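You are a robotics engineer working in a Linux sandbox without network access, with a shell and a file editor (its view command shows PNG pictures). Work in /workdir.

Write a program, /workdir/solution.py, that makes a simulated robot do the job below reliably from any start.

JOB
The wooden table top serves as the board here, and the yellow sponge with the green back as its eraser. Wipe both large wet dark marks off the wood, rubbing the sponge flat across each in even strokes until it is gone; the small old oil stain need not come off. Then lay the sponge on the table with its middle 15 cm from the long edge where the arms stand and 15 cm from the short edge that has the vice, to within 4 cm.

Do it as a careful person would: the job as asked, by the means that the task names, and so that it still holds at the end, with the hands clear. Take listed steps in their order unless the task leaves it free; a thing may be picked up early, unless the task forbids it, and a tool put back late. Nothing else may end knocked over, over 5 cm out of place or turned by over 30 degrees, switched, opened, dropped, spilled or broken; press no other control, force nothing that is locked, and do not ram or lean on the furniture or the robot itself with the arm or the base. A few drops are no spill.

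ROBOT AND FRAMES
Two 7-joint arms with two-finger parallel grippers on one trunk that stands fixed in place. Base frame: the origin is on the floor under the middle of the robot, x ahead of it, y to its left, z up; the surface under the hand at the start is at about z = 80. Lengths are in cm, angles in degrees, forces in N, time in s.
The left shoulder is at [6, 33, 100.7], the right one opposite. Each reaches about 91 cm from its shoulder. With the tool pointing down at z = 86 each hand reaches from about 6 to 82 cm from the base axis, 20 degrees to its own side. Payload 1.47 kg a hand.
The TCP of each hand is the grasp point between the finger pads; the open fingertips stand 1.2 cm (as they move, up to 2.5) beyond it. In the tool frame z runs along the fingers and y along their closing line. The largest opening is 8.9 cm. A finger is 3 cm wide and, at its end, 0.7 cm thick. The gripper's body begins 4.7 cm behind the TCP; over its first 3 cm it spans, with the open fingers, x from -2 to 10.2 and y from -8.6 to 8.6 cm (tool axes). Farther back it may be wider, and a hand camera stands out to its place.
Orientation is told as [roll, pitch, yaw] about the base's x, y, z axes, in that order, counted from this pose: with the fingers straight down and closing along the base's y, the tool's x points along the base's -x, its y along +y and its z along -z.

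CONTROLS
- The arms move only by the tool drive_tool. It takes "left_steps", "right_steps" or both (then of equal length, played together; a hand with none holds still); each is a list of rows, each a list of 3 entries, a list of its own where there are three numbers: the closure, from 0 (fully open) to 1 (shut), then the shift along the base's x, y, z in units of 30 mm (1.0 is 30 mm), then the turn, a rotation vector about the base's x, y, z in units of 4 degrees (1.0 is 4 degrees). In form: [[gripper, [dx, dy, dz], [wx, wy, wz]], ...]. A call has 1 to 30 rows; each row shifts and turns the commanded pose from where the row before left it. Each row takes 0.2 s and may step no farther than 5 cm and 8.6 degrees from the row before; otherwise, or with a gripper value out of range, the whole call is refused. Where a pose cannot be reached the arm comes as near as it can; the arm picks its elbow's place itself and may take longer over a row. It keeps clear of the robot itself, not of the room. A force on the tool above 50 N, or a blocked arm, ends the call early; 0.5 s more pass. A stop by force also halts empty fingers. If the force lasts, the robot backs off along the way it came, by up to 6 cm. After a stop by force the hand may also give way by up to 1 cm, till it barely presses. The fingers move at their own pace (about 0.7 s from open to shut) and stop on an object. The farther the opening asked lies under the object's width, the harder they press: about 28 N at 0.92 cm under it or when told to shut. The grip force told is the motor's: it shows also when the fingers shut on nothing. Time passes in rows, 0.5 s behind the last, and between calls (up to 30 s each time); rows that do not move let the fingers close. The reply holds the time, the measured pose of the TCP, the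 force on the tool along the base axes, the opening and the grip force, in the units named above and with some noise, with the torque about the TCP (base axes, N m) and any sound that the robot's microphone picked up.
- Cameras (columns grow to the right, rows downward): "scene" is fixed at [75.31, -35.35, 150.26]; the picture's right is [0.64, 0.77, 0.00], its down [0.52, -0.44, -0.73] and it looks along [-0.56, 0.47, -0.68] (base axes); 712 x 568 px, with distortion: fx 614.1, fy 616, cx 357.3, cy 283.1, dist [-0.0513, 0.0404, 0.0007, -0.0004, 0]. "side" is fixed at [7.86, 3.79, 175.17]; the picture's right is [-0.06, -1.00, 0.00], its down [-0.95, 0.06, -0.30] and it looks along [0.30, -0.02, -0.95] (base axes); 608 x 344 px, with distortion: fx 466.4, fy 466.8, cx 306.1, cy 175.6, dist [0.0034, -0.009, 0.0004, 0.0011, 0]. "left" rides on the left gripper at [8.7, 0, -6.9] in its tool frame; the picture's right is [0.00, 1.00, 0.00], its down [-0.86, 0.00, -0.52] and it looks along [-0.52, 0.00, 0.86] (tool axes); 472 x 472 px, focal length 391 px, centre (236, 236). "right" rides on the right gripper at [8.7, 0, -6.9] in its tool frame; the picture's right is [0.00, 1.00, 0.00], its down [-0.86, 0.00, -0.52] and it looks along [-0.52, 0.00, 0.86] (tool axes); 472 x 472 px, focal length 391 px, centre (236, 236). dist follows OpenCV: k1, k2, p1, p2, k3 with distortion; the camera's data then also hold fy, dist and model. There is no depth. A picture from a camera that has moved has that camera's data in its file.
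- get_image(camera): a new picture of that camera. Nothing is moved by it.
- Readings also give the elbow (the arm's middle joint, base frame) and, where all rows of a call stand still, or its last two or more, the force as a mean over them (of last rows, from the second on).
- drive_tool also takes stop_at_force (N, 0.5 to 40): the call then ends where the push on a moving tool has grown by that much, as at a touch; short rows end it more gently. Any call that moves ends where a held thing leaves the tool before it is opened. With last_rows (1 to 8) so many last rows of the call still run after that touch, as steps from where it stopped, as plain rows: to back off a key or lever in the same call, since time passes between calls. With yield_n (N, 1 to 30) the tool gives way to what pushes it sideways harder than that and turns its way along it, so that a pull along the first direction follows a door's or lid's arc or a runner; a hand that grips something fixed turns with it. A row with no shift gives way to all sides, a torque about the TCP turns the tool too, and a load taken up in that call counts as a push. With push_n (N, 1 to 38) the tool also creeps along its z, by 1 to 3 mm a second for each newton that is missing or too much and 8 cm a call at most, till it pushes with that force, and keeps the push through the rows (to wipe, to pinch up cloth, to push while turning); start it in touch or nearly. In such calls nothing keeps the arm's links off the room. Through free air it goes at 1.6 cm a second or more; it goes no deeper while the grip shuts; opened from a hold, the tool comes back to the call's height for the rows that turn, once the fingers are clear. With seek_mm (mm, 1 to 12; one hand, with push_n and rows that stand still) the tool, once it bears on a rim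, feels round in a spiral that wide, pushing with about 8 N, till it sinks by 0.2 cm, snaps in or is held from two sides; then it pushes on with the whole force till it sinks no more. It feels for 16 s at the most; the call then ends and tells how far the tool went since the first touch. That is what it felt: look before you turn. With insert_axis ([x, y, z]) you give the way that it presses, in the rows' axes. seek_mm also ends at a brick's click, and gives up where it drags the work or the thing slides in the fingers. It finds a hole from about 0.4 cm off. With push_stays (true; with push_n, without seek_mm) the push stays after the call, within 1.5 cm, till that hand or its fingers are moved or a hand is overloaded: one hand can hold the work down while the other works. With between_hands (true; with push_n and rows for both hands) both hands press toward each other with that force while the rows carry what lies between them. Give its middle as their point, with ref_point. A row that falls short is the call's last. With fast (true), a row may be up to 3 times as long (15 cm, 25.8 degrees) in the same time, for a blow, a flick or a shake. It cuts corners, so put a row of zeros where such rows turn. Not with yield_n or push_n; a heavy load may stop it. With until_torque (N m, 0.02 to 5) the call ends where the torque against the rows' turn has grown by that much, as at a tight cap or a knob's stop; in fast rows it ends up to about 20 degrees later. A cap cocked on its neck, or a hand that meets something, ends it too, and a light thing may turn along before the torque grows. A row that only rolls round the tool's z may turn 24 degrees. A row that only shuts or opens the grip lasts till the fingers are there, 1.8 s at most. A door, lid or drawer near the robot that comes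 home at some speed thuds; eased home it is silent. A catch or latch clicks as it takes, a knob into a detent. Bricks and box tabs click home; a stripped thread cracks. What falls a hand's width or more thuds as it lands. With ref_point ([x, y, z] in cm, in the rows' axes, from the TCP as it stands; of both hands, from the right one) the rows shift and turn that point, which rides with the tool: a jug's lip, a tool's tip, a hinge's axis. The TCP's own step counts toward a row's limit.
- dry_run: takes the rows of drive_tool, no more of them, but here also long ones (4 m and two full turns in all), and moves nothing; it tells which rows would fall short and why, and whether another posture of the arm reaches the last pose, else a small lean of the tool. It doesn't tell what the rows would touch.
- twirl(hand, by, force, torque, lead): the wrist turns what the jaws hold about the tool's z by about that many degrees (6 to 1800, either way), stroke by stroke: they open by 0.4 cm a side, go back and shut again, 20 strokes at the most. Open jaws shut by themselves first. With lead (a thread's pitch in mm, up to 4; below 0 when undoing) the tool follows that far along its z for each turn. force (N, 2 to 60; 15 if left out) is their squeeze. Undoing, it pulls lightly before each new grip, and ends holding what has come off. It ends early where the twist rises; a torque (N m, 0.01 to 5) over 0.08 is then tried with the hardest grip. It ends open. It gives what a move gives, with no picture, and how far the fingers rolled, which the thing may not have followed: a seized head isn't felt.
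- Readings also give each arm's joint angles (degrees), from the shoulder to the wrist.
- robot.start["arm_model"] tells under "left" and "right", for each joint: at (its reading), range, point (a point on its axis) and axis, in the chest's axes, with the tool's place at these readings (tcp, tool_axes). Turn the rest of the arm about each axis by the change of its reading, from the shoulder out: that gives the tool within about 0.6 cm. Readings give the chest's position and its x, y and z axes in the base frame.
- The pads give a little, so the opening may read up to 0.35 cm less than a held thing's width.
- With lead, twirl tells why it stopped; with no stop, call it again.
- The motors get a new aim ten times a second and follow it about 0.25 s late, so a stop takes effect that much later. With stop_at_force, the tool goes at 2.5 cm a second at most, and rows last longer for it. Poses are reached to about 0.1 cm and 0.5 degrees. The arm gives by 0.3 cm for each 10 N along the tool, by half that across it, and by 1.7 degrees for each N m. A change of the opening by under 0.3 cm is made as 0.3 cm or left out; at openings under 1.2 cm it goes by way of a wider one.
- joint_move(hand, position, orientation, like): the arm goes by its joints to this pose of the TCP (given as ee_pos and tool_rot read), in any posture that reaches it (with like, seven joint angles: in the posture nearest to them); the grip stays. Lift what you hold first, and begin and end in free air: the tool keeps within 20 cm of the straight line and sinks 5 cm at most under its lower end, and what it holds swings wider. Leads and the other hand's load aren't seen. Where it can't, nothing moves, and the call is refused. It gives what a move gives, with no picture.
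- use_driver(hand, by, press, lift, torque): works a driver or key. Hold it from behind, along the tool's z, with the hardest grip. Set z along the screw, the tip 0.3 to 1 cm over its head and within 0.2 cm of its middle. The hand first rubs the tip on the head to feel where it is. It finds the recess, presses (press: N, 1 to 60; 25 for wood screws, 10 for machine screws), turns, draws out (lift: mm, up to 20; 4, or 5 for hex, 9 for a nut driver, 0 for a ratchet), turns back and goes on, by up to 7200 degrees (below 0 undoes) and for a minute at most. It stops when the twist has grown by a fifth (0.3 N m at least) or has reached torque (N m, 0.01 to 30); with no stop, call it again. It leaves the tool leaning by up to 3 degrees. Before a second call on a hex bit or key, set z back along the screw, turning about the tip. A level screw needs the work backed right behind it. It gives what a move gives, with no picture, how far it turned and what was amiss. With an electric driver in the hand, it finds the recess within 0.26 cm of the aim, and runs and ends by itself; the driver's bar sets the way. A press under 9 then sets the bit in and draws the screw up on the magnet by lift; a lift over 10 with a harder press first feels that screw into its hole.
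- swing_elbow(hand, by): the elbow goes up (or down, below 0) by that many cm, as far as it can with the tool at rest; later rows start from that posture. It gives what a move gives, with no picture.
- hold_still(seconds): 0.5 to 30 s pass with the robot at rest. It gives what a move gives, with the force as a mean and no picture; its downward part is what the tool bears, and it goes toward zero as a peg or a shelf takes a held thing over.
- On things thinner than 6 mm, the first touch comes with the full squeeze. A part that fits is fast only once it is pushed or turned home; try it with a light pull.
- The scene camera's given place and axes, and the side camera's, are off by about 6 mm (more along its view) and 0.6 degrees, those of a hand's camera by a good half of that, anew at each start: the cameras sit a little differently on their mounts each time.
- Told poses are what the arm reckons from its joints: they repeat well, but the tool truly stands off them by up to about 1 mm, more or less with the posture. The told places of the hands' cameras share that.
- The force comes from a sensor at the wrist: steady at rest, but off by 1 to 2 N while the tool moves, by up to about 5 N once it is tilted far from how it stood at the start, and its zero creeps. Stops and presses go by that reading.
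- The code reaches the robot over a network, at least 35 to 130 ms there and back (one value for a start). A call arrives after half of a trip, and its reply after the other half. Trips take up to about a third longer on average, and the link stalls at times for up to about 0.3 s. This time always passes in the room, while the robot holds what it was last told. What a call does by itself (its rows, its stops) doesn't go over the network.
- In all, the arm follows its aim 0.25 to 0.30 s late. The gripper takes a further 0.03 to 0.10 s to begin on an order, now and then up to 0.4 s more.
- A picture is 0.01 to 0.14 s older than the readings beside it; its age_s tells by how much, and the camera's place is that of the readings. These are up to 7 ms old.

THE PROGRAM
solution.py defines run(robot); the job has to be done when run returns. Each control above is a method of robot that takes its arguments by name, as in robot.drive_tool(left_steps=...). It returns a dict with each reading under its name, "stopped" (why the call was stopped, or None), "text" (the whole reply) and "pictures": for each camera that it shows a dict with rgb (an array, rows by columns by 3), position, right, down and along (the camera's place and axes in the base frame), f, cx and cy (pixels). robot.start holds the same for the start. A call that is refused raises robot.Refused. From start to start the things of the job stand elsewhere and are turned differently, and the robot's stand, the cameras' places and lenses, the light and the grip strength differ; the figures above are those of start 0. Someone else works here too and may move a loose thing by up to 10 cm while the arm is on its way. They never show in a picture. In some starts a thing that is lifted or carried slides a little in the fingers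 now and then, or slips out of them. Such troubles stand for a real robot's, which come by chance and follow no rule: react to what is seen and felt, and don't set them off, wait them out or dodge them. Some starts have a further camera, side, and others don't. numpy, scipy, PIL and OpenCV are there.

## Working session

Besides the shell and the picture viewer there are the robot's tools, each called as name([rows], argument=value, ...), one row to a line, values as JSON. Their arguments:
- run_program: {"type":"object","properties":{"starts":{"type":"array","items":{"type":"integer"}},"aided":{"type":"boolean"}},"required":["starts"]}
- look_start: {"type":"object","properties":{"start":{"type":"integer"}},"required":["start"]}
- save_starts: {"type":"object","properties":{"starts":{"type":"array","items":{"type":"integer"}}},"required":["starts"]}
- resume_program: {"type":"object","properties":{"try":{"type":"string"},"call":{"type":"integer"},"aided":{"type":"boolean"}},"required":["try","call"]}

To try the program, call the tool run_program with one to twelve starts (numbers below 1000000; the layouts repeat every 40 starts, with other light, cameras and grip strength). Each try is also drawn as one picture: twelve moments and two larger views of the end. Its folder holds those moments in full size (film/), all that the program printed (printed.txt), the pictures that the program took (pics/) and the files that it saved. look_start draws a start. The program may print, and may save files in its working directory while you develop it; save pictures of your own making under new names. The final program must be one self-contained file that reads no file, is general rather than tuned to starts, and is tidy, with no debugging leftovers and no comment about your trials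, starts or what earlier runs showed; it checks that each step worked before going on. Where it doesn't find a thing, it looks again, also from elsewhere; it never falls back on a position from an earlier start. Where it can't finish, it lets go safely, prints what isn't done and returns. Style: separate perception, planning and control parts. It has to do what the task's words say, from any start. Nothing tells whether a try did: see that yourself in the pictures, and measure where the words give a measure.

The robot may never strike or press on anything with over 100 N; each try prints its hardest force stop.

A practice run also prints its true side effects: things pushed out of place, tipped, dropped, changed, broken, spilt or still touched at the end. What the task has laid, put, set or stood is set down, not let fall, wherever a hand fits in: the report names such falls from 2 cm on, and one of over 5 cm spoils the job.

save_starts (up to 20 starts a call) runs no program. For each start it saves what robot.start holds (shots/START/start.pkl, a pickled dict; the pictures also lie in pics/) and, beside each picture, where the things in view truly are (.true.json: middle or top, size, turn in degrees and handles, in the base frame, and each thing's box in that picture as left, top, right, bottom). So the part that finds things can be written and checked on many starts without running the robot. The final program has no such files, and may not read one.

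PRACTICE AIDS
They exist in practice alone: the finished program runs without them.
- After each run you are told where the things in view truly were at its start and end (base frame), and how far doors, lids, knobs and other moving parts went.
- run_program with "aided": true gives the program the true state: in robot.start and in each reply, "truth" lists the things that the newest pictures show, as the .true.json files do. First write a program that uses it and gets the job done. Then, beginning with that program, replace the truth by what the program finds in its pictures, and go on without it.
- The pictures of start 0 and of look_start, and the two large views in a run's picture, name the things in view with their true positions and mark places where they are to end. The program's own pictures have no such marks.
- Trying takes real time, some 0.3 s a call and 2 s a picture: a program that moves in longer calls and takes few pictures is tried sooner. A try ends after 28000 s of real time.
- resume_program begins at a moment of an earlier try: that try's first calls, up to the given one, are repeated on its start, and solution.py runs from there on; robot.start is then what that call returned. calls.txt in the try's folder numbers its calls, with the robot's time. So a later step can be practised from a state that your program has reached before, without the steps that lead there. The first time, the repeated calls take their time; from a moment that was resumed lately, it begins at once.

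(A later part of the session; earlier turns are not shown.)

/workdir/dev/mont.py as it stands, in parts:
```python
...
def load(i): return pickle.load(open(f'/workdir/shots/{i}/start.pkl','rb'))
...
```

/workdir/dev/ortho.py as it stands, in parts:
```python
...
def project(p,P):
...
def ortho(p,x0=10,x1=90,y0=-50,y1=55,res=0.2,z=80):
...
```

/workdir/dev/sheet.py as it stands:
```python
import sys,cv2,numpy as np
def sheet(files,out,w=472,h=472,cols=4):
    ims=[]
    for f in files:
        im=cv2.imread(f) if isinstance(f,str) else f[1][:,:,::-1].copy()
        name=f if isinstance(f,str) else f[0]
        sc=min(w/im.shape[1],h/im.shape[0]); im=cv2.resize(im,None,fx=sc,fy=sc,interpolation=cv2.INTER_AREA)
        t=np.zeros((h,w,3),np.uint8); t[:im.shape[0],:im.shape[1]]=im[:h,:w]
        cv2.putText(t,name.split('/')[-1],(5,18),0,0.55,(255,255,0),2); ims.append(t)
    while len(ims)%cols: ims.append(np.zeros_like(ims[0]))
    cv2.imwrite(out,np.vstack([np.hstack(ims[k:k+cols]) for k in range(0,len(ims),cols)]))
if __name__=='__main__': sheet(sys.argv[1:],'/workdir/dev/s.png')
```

View /workdir/dev/s.png

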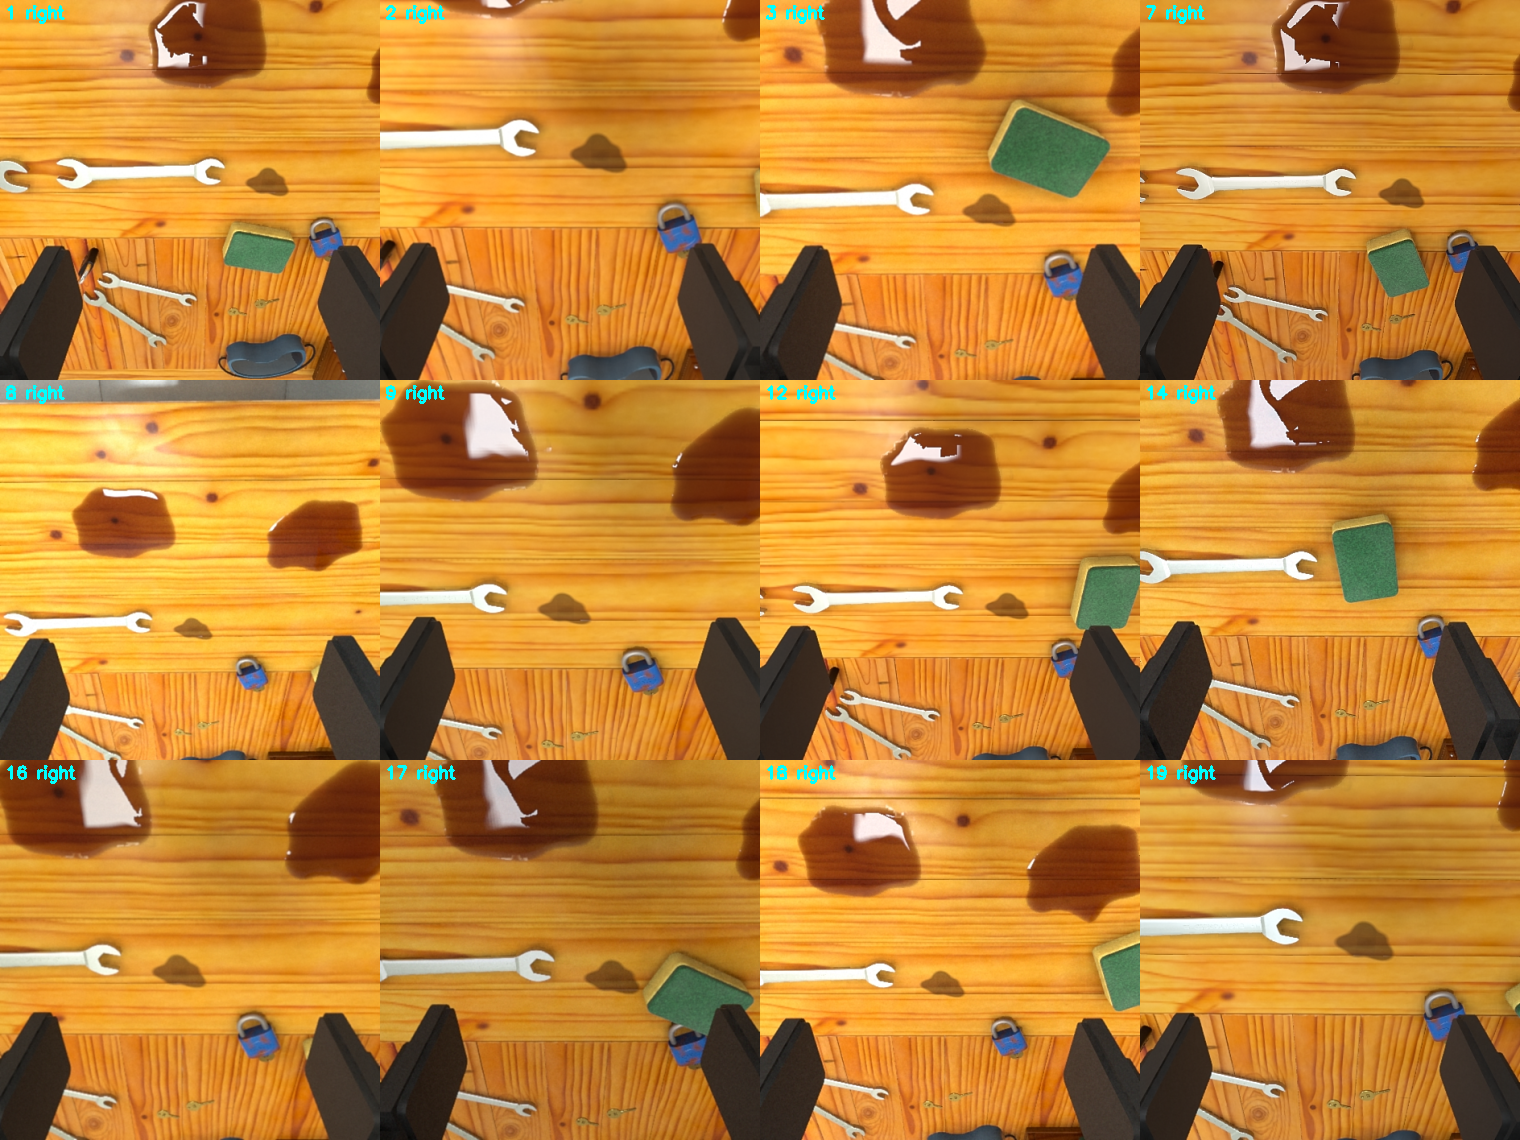

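```bash
cd /workdir/dev; python3 - <<'E'
from mont import load
from ortho import *
from sheet import sheet
ims=[]
for i in (4,6):
    s=load(i); ims.append((f'{i} floor x-100..120 y-20..140',ortho(s['pictures']['scene'],-100,120,-20,140,0.4,z=0)))
# vertical section through the vice middle, seen from cameras in front
for i,ex,ey in ((8,29,33),(16,24,33),(1,24,33)):
    p=load(i)['pictures']['scene']
    Z,Y=np.meshgrid(np.arange(100,75,-0.07),np.arange(ey-20,ey+12,0.07),indexing='ij')
    u,v=project(p,np.stack([np.full_like(Y,ex+38+4),Y,Z],-1))
    im=cv2.remap(p['rgb'],u.astype('f4'),v.astype('f4'),cv2.INTER_LINEAR)
    for z in range(80,100,5):
        for y in range(-20,12,5): cv2.drawMarker(im,(int((y+20)/.07),int((100-z)/.07)),(255,0,255),cv2.MARKER_CROSS,7)
    ims.append((f'{i} section',im))
sheet(ims,'s.png',w=460,h=550,cols=3)
import json
for i in range(20):
    s=load(i);o=[]
    for c,p in s['pictures'].items():
        T={t['name']:t for t in json.load(open(f'../shots/{i}/pics/000_{c}.true.json'))['things']}
        for n,off in(('sponge',[0,0,1.6]),('vice jaw',[0,-7,2])):
            if n in T and 'box' in T[n]:
                u,v=project(p,np.array([T[n]['centre']])+off);u,v=int(u[0]),int(v[0])
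                if 4<u<p['rgb'].shape[1]-4 and 4<v<p['rgb'].shape[0]-4:
                    r,g,b=np.median(p['rgb'][v-4:v+5,u-4:u+5].reshape(-1,3),0)
                    o.append(f'{c[:2]}:{n[0]} {g:.0f} {(g-r)/g:.2f} {(g-b)/g:.2f}')
    print(i,' | '.join(o))
E
```

```text
0 sc:s 110 0.25 0.32 | sc:v 116 0.09 0.14 | le:s 115 0.39 0.35 | le:v 105 0.24 0.13 | si:s 75 0.39 0.39 | si:v 74 0.19 0.14
1 sc:s 112 0.43 0.36 | sc:v 108 0.22 0.11 | ri:s 132 0.37 0.30 | le:v 96 0.27 0.10 | si:s 93 0.43 0.37 | si:v 86 0.20 0.12
2 sc:s 97 0.34 0.35 | le:s 131 0.41 0.34 | le:v 122 0.25 0.11 | si:s 77 0.43 0.36 | si:v 76 0.21 0.11
3 sc:s 97 0.38 0.36 | ri:s 111 0.39 0.36 | le:v 96 0.28 0.09 | si:s 71 0.45 0.37 | si:v 161 -0.04 0.02
4 sc:s 104 0.38 0.31 | sc:v 112 0.19 0.06 | le:s 112 0.34 0.29 | le:v 92 0.25 0.11 | si:s 84 0.43 0.37 | si:v 88 0.17 0.10
5 sc:s 110 0.32 0.26 | sc:v 121 0.17 0.07 | le:s 108 0.35 0.23 | le:v 91 0.32 0.09 | si:s 92 0.42 0.36 | si:v 104 0.16 0.08
6 sc:s 98 0.36 0.30 | sc:v 108 0.19 0.09 | le:s 101 0.34 0.33 | le:v 89 0.24 0.13 | si:s 80 0.42 0.34 | si:v 213 -0.02 0.01
7 sc:s 130 0.30 0.23 | sc:v 106 0.21 0.06 | ri:s 115 0.34 0.30 | le:s 38 -0.05 0.08 | le:v 97 0.27 0.11 | si:s 85 0.42 0.36 | si:v 88 0.17 0.09
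8 sc:s 105 0.42 0.35 | sc:v 116 0.17 0.09 | ri:s 62 -0.18 0.15 | le:s 138 0.32 0.27 | le:v 116 0.26 0.10 | si:s 80 0.46 0.35 | si:v 91 0.19 0.04
9 sc:s 95 0.31 0.29 | sc:v 100 0.13 0.10 | le:s 123 0.29 0.26 | le:v 99 0.26 0.11 | si:s 91 0.42 0.38 | si:v 97 0.14 0.12
10 sc:s 106 0.40 0.37 | sc:v 120 0.13 0.12 | ri:s 43 -0.16 0.16 | le:s 115 0.33 0.30 | le:v 99 0.24 0.12 | si:s 91 0.43 0.33 | si:v 254 0.00 0.00
11 sc:s 85 0.36 0.32 | sc:v 79 0.23 0.13 | le:s 124 0.35 0.33 | le:v 107 0.23 0.13 | si:s 86 0.48 0.33 | si:v 255 0.02 0.00
12 sc:s 121 0.41 0.34 | ri:s 127 0.35 0.30 | le:s 139 0.35 0.32 | le:v 110 0.24 0.13 | si:s 90 0.43 0.37 | si:v 248 0.00 0.01
13 sc:s 120 0.42 0.28 | sc:v 110 0.28 0.03 | le:s 117 0.42 0.33 | le:v 108 0.27 0.12 | si:s 104 0.38 0.38 | si:v 104 0.14 0.12
14 sc:s 105 0.46 0.32 | sc:v 122 0.20 0.05 | ri:s 118 0.42 0.31 | le:v 120 0.22 0.10 | si:s 89 0.44 0.35 | si:v 85 0.22 0.08
15 sc:s 101 0.42 0.33 | sc:v 115 0.18 0.06 | le:s 124 0.41 0.31 | le:v 115 0.27 0.09 | si:s 86 0.38 0.36 | si:v 86 0.19 0.13
16 sc:s 110 0.45 0.35 | sc:v 118 0.19 0.05 | ri:s 55 -0.24 0.18 | le:s 133 0.29 0.26 | le:v 109 0.25 0.11 | si:s 66 0.42 0.35 | si:v 62 0.21 0.11
17 sc:s 97 0.41 0.34 | ri:s 106 0.37 0.29 | le:s 114 0.35 0.31 | le:v 44 -0.30 0.25 | si:s 72 0.42 0.36 | si:v 223 -0.01 0.01
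18 sc:s 120 0.37 0.25 | ri:s 132 0.34 0.29 | le:s 112 0.42 0.34 | le:v 110 0.25 0.12 | si:s 88 0.41 0.36
19 sc:s 95 0.36 0.32 | sc:v 107 0.15 0.08 | le:s 118 0.38 0.30 | le:v 97 0.28 0.10 | si:s 77 0.47 0.34 | si:v 77 0.23 0.05
```

View /workdir/dev/s.png

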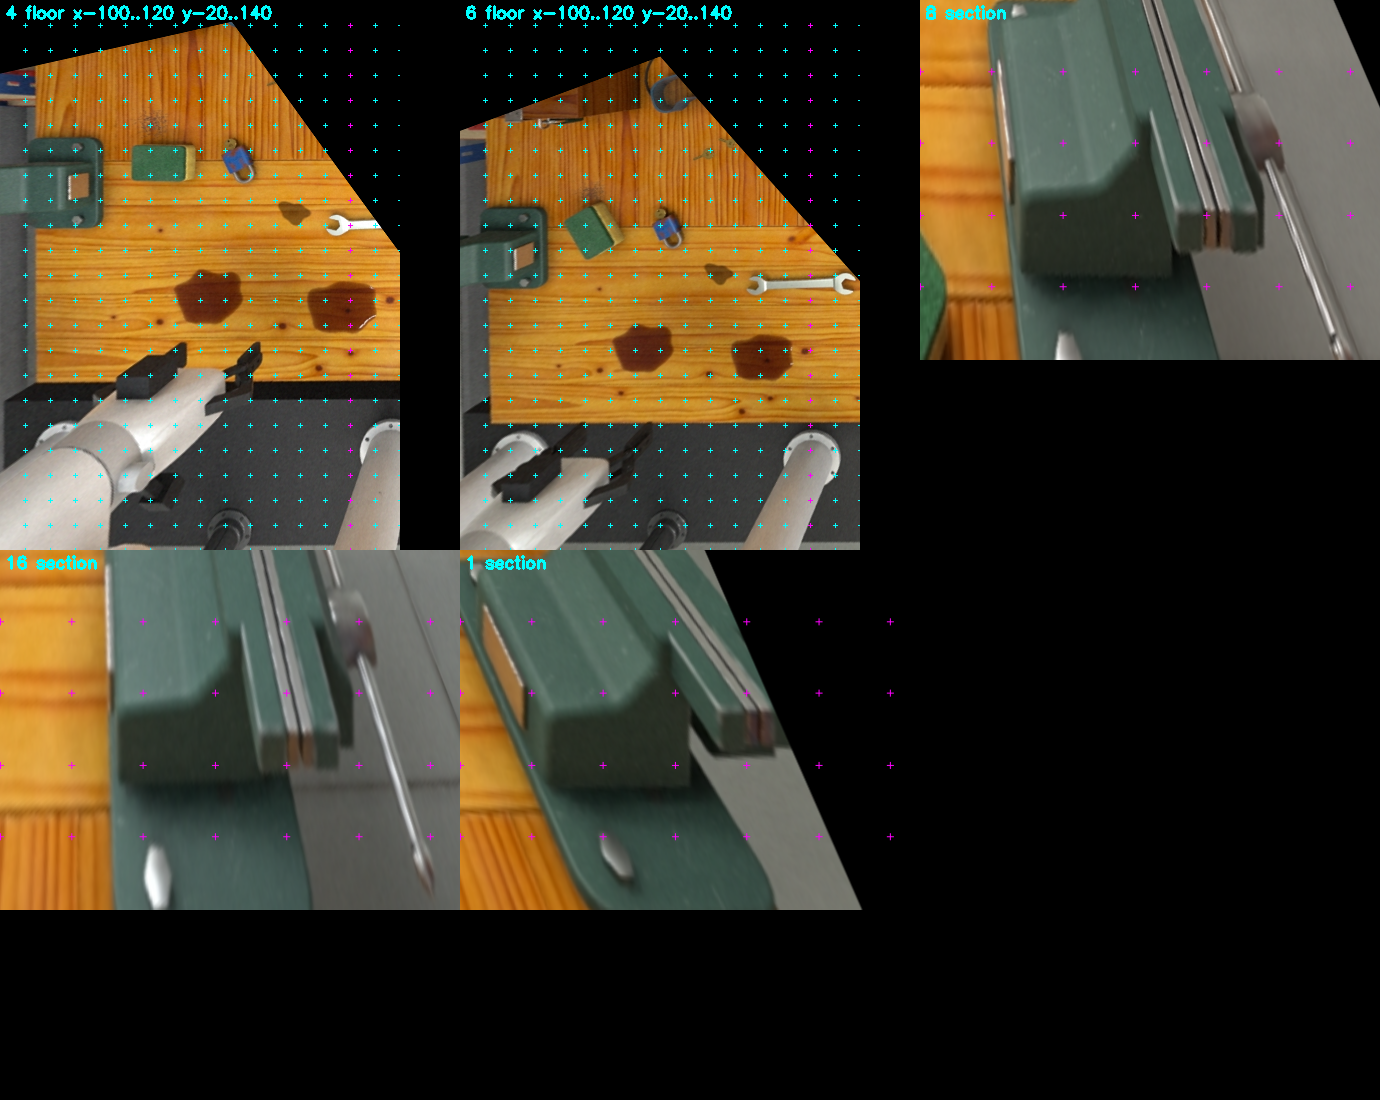

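```bash
cd /workdir; cat > dev/e3.py <<'E'
import math
import numpy as np
from scipy.spatial.transform import Rotation
TABLE_Z=80.0
SHOULDER={'left':np.array([6,33,100.7]),'right':np.array([6,-33,100.7])}
SIDE={'left':1,'right':-1}
CAMERA_IN_TOOL=np.array([8.7,0,-6.9])
DOWN=Rotation.from_matrix(np.diag([-1.,1,-1]))
def wrap(a): return (a+180)%360-180
def bearing(hand,p):
    d=np.asarray(p)[:2]-SHOULDER[hand][:2]; return math.degrees(math.atan2(d[1],d[0]))
def heading(a): return np.array([math.cos(math.radians(a)),math.sin(math.radians(a)),0.])
def turn_of(yaw,lean): return Rotation.from_rotvec(lean,degrees=True)*Rotation.from_euler('z',yaw,degrees=True)
def look_pose(hand,target,height=40):
    az=bearing(hand,target); tilt=float(np.clip(np.linalg.norm(np.asarray(target)-SHOULDER[hand][:2])-35,0,45))
    lean=tilt*heading(az-90)
    cam=np.array([*target,TABLE_Z+height])-heading(az)*height*math.tan(math.radians(tilt-20))
    return cam-(turn_of(az+180,lean)*DOWN).apply(CAMERA_IN_TOOL),az+180,lean
class Arm:
    def __init__(s,robot,hand): s.robot=robot;s.hand=hand;s.r=robot.start
    def pose(s):
        R=Rotation.from_euler('xyz',s.r[s.hand+'_tool_rot'],degrees=True)
        up=R.apply([0,0,1.]);ax=np.cross([0,0,1.],up);n=np.linalg.norm(ax)
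        lean=ax/max(n,1e-9)*math.degrees(math.atan2(n,up[2]))
        yaw=(Rotation.from_rotvec(-lean,degrees=True)*R).as_euler('xyz',degrees=True)[2]
        return np.array(s.r[s.hand+'_ee_pos']),yaw,lean
    def move(s,p,yaw,lean=np.zeros(3)):
        p0,y0,l0=s.pose();p=np.array(p,float);h=s.hand
        tw=lambda q,y:wrap(SIDE[h]*(y-bearing(h,q))-180)
        j7=s.r[h+'_joint angles'][6];t0=j7+wrap(tw(p0,y0)-j7)
        dy=SIDE[h]*(tw(p,yaw)-t0)+wrap(bearing(h,p)-bearing(h,p0))
        n=max(1,math.ceil(np.linalg.norm(p-p0)/4),math.ceil(math.hypot(dy,np.linalg.norm(lean-l0))/8))
        Rs=[turn_of(y0+dy*k/n,l0+(lean-l0)*k/n) for k in range(n+1)]
        rows=[[0.0,((p-p0)/n/3).tolist(),((b*a.inv()).as_rotvec(degrees=True)/4).tolist()] for a,b in zip(Rs,Rs[1:])]
        for i in range(0,n,30): s.r=s.robot.drive_tool(**{h+'_steps':rows[i:i+30]})
        q,y,l=s.pose()
        print(h,s.r['t'],np.round(p,1),'err %.1f %.1f %.1f'%(np.linalg.norm(q-p),wrap(y-yaw),np.linalg.norm(l-lean)),s.r[h+'_joint angles'],s.r['stopped'] or '')
def run(robot):
    A={h:Arm(robot,h) for h in SIDE}
    def park(h):
        p=[26,SIDE[h]*58,108];A[h].move(p,bearing(h,p)+180)
    park('left')
    for t in [(40,-22),(65,-15)]:
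        A['right'].move(*look_pose('right',t));robot.get_image(camera='right')
    park('right')
    for t in [(66,15),(42,5),(31,31)]:
        A['left'].move(*look_pose('left',t));robot.get_image(camera='left')
E
cp dev/e3.py solution.py
```

```text
(no output)
```

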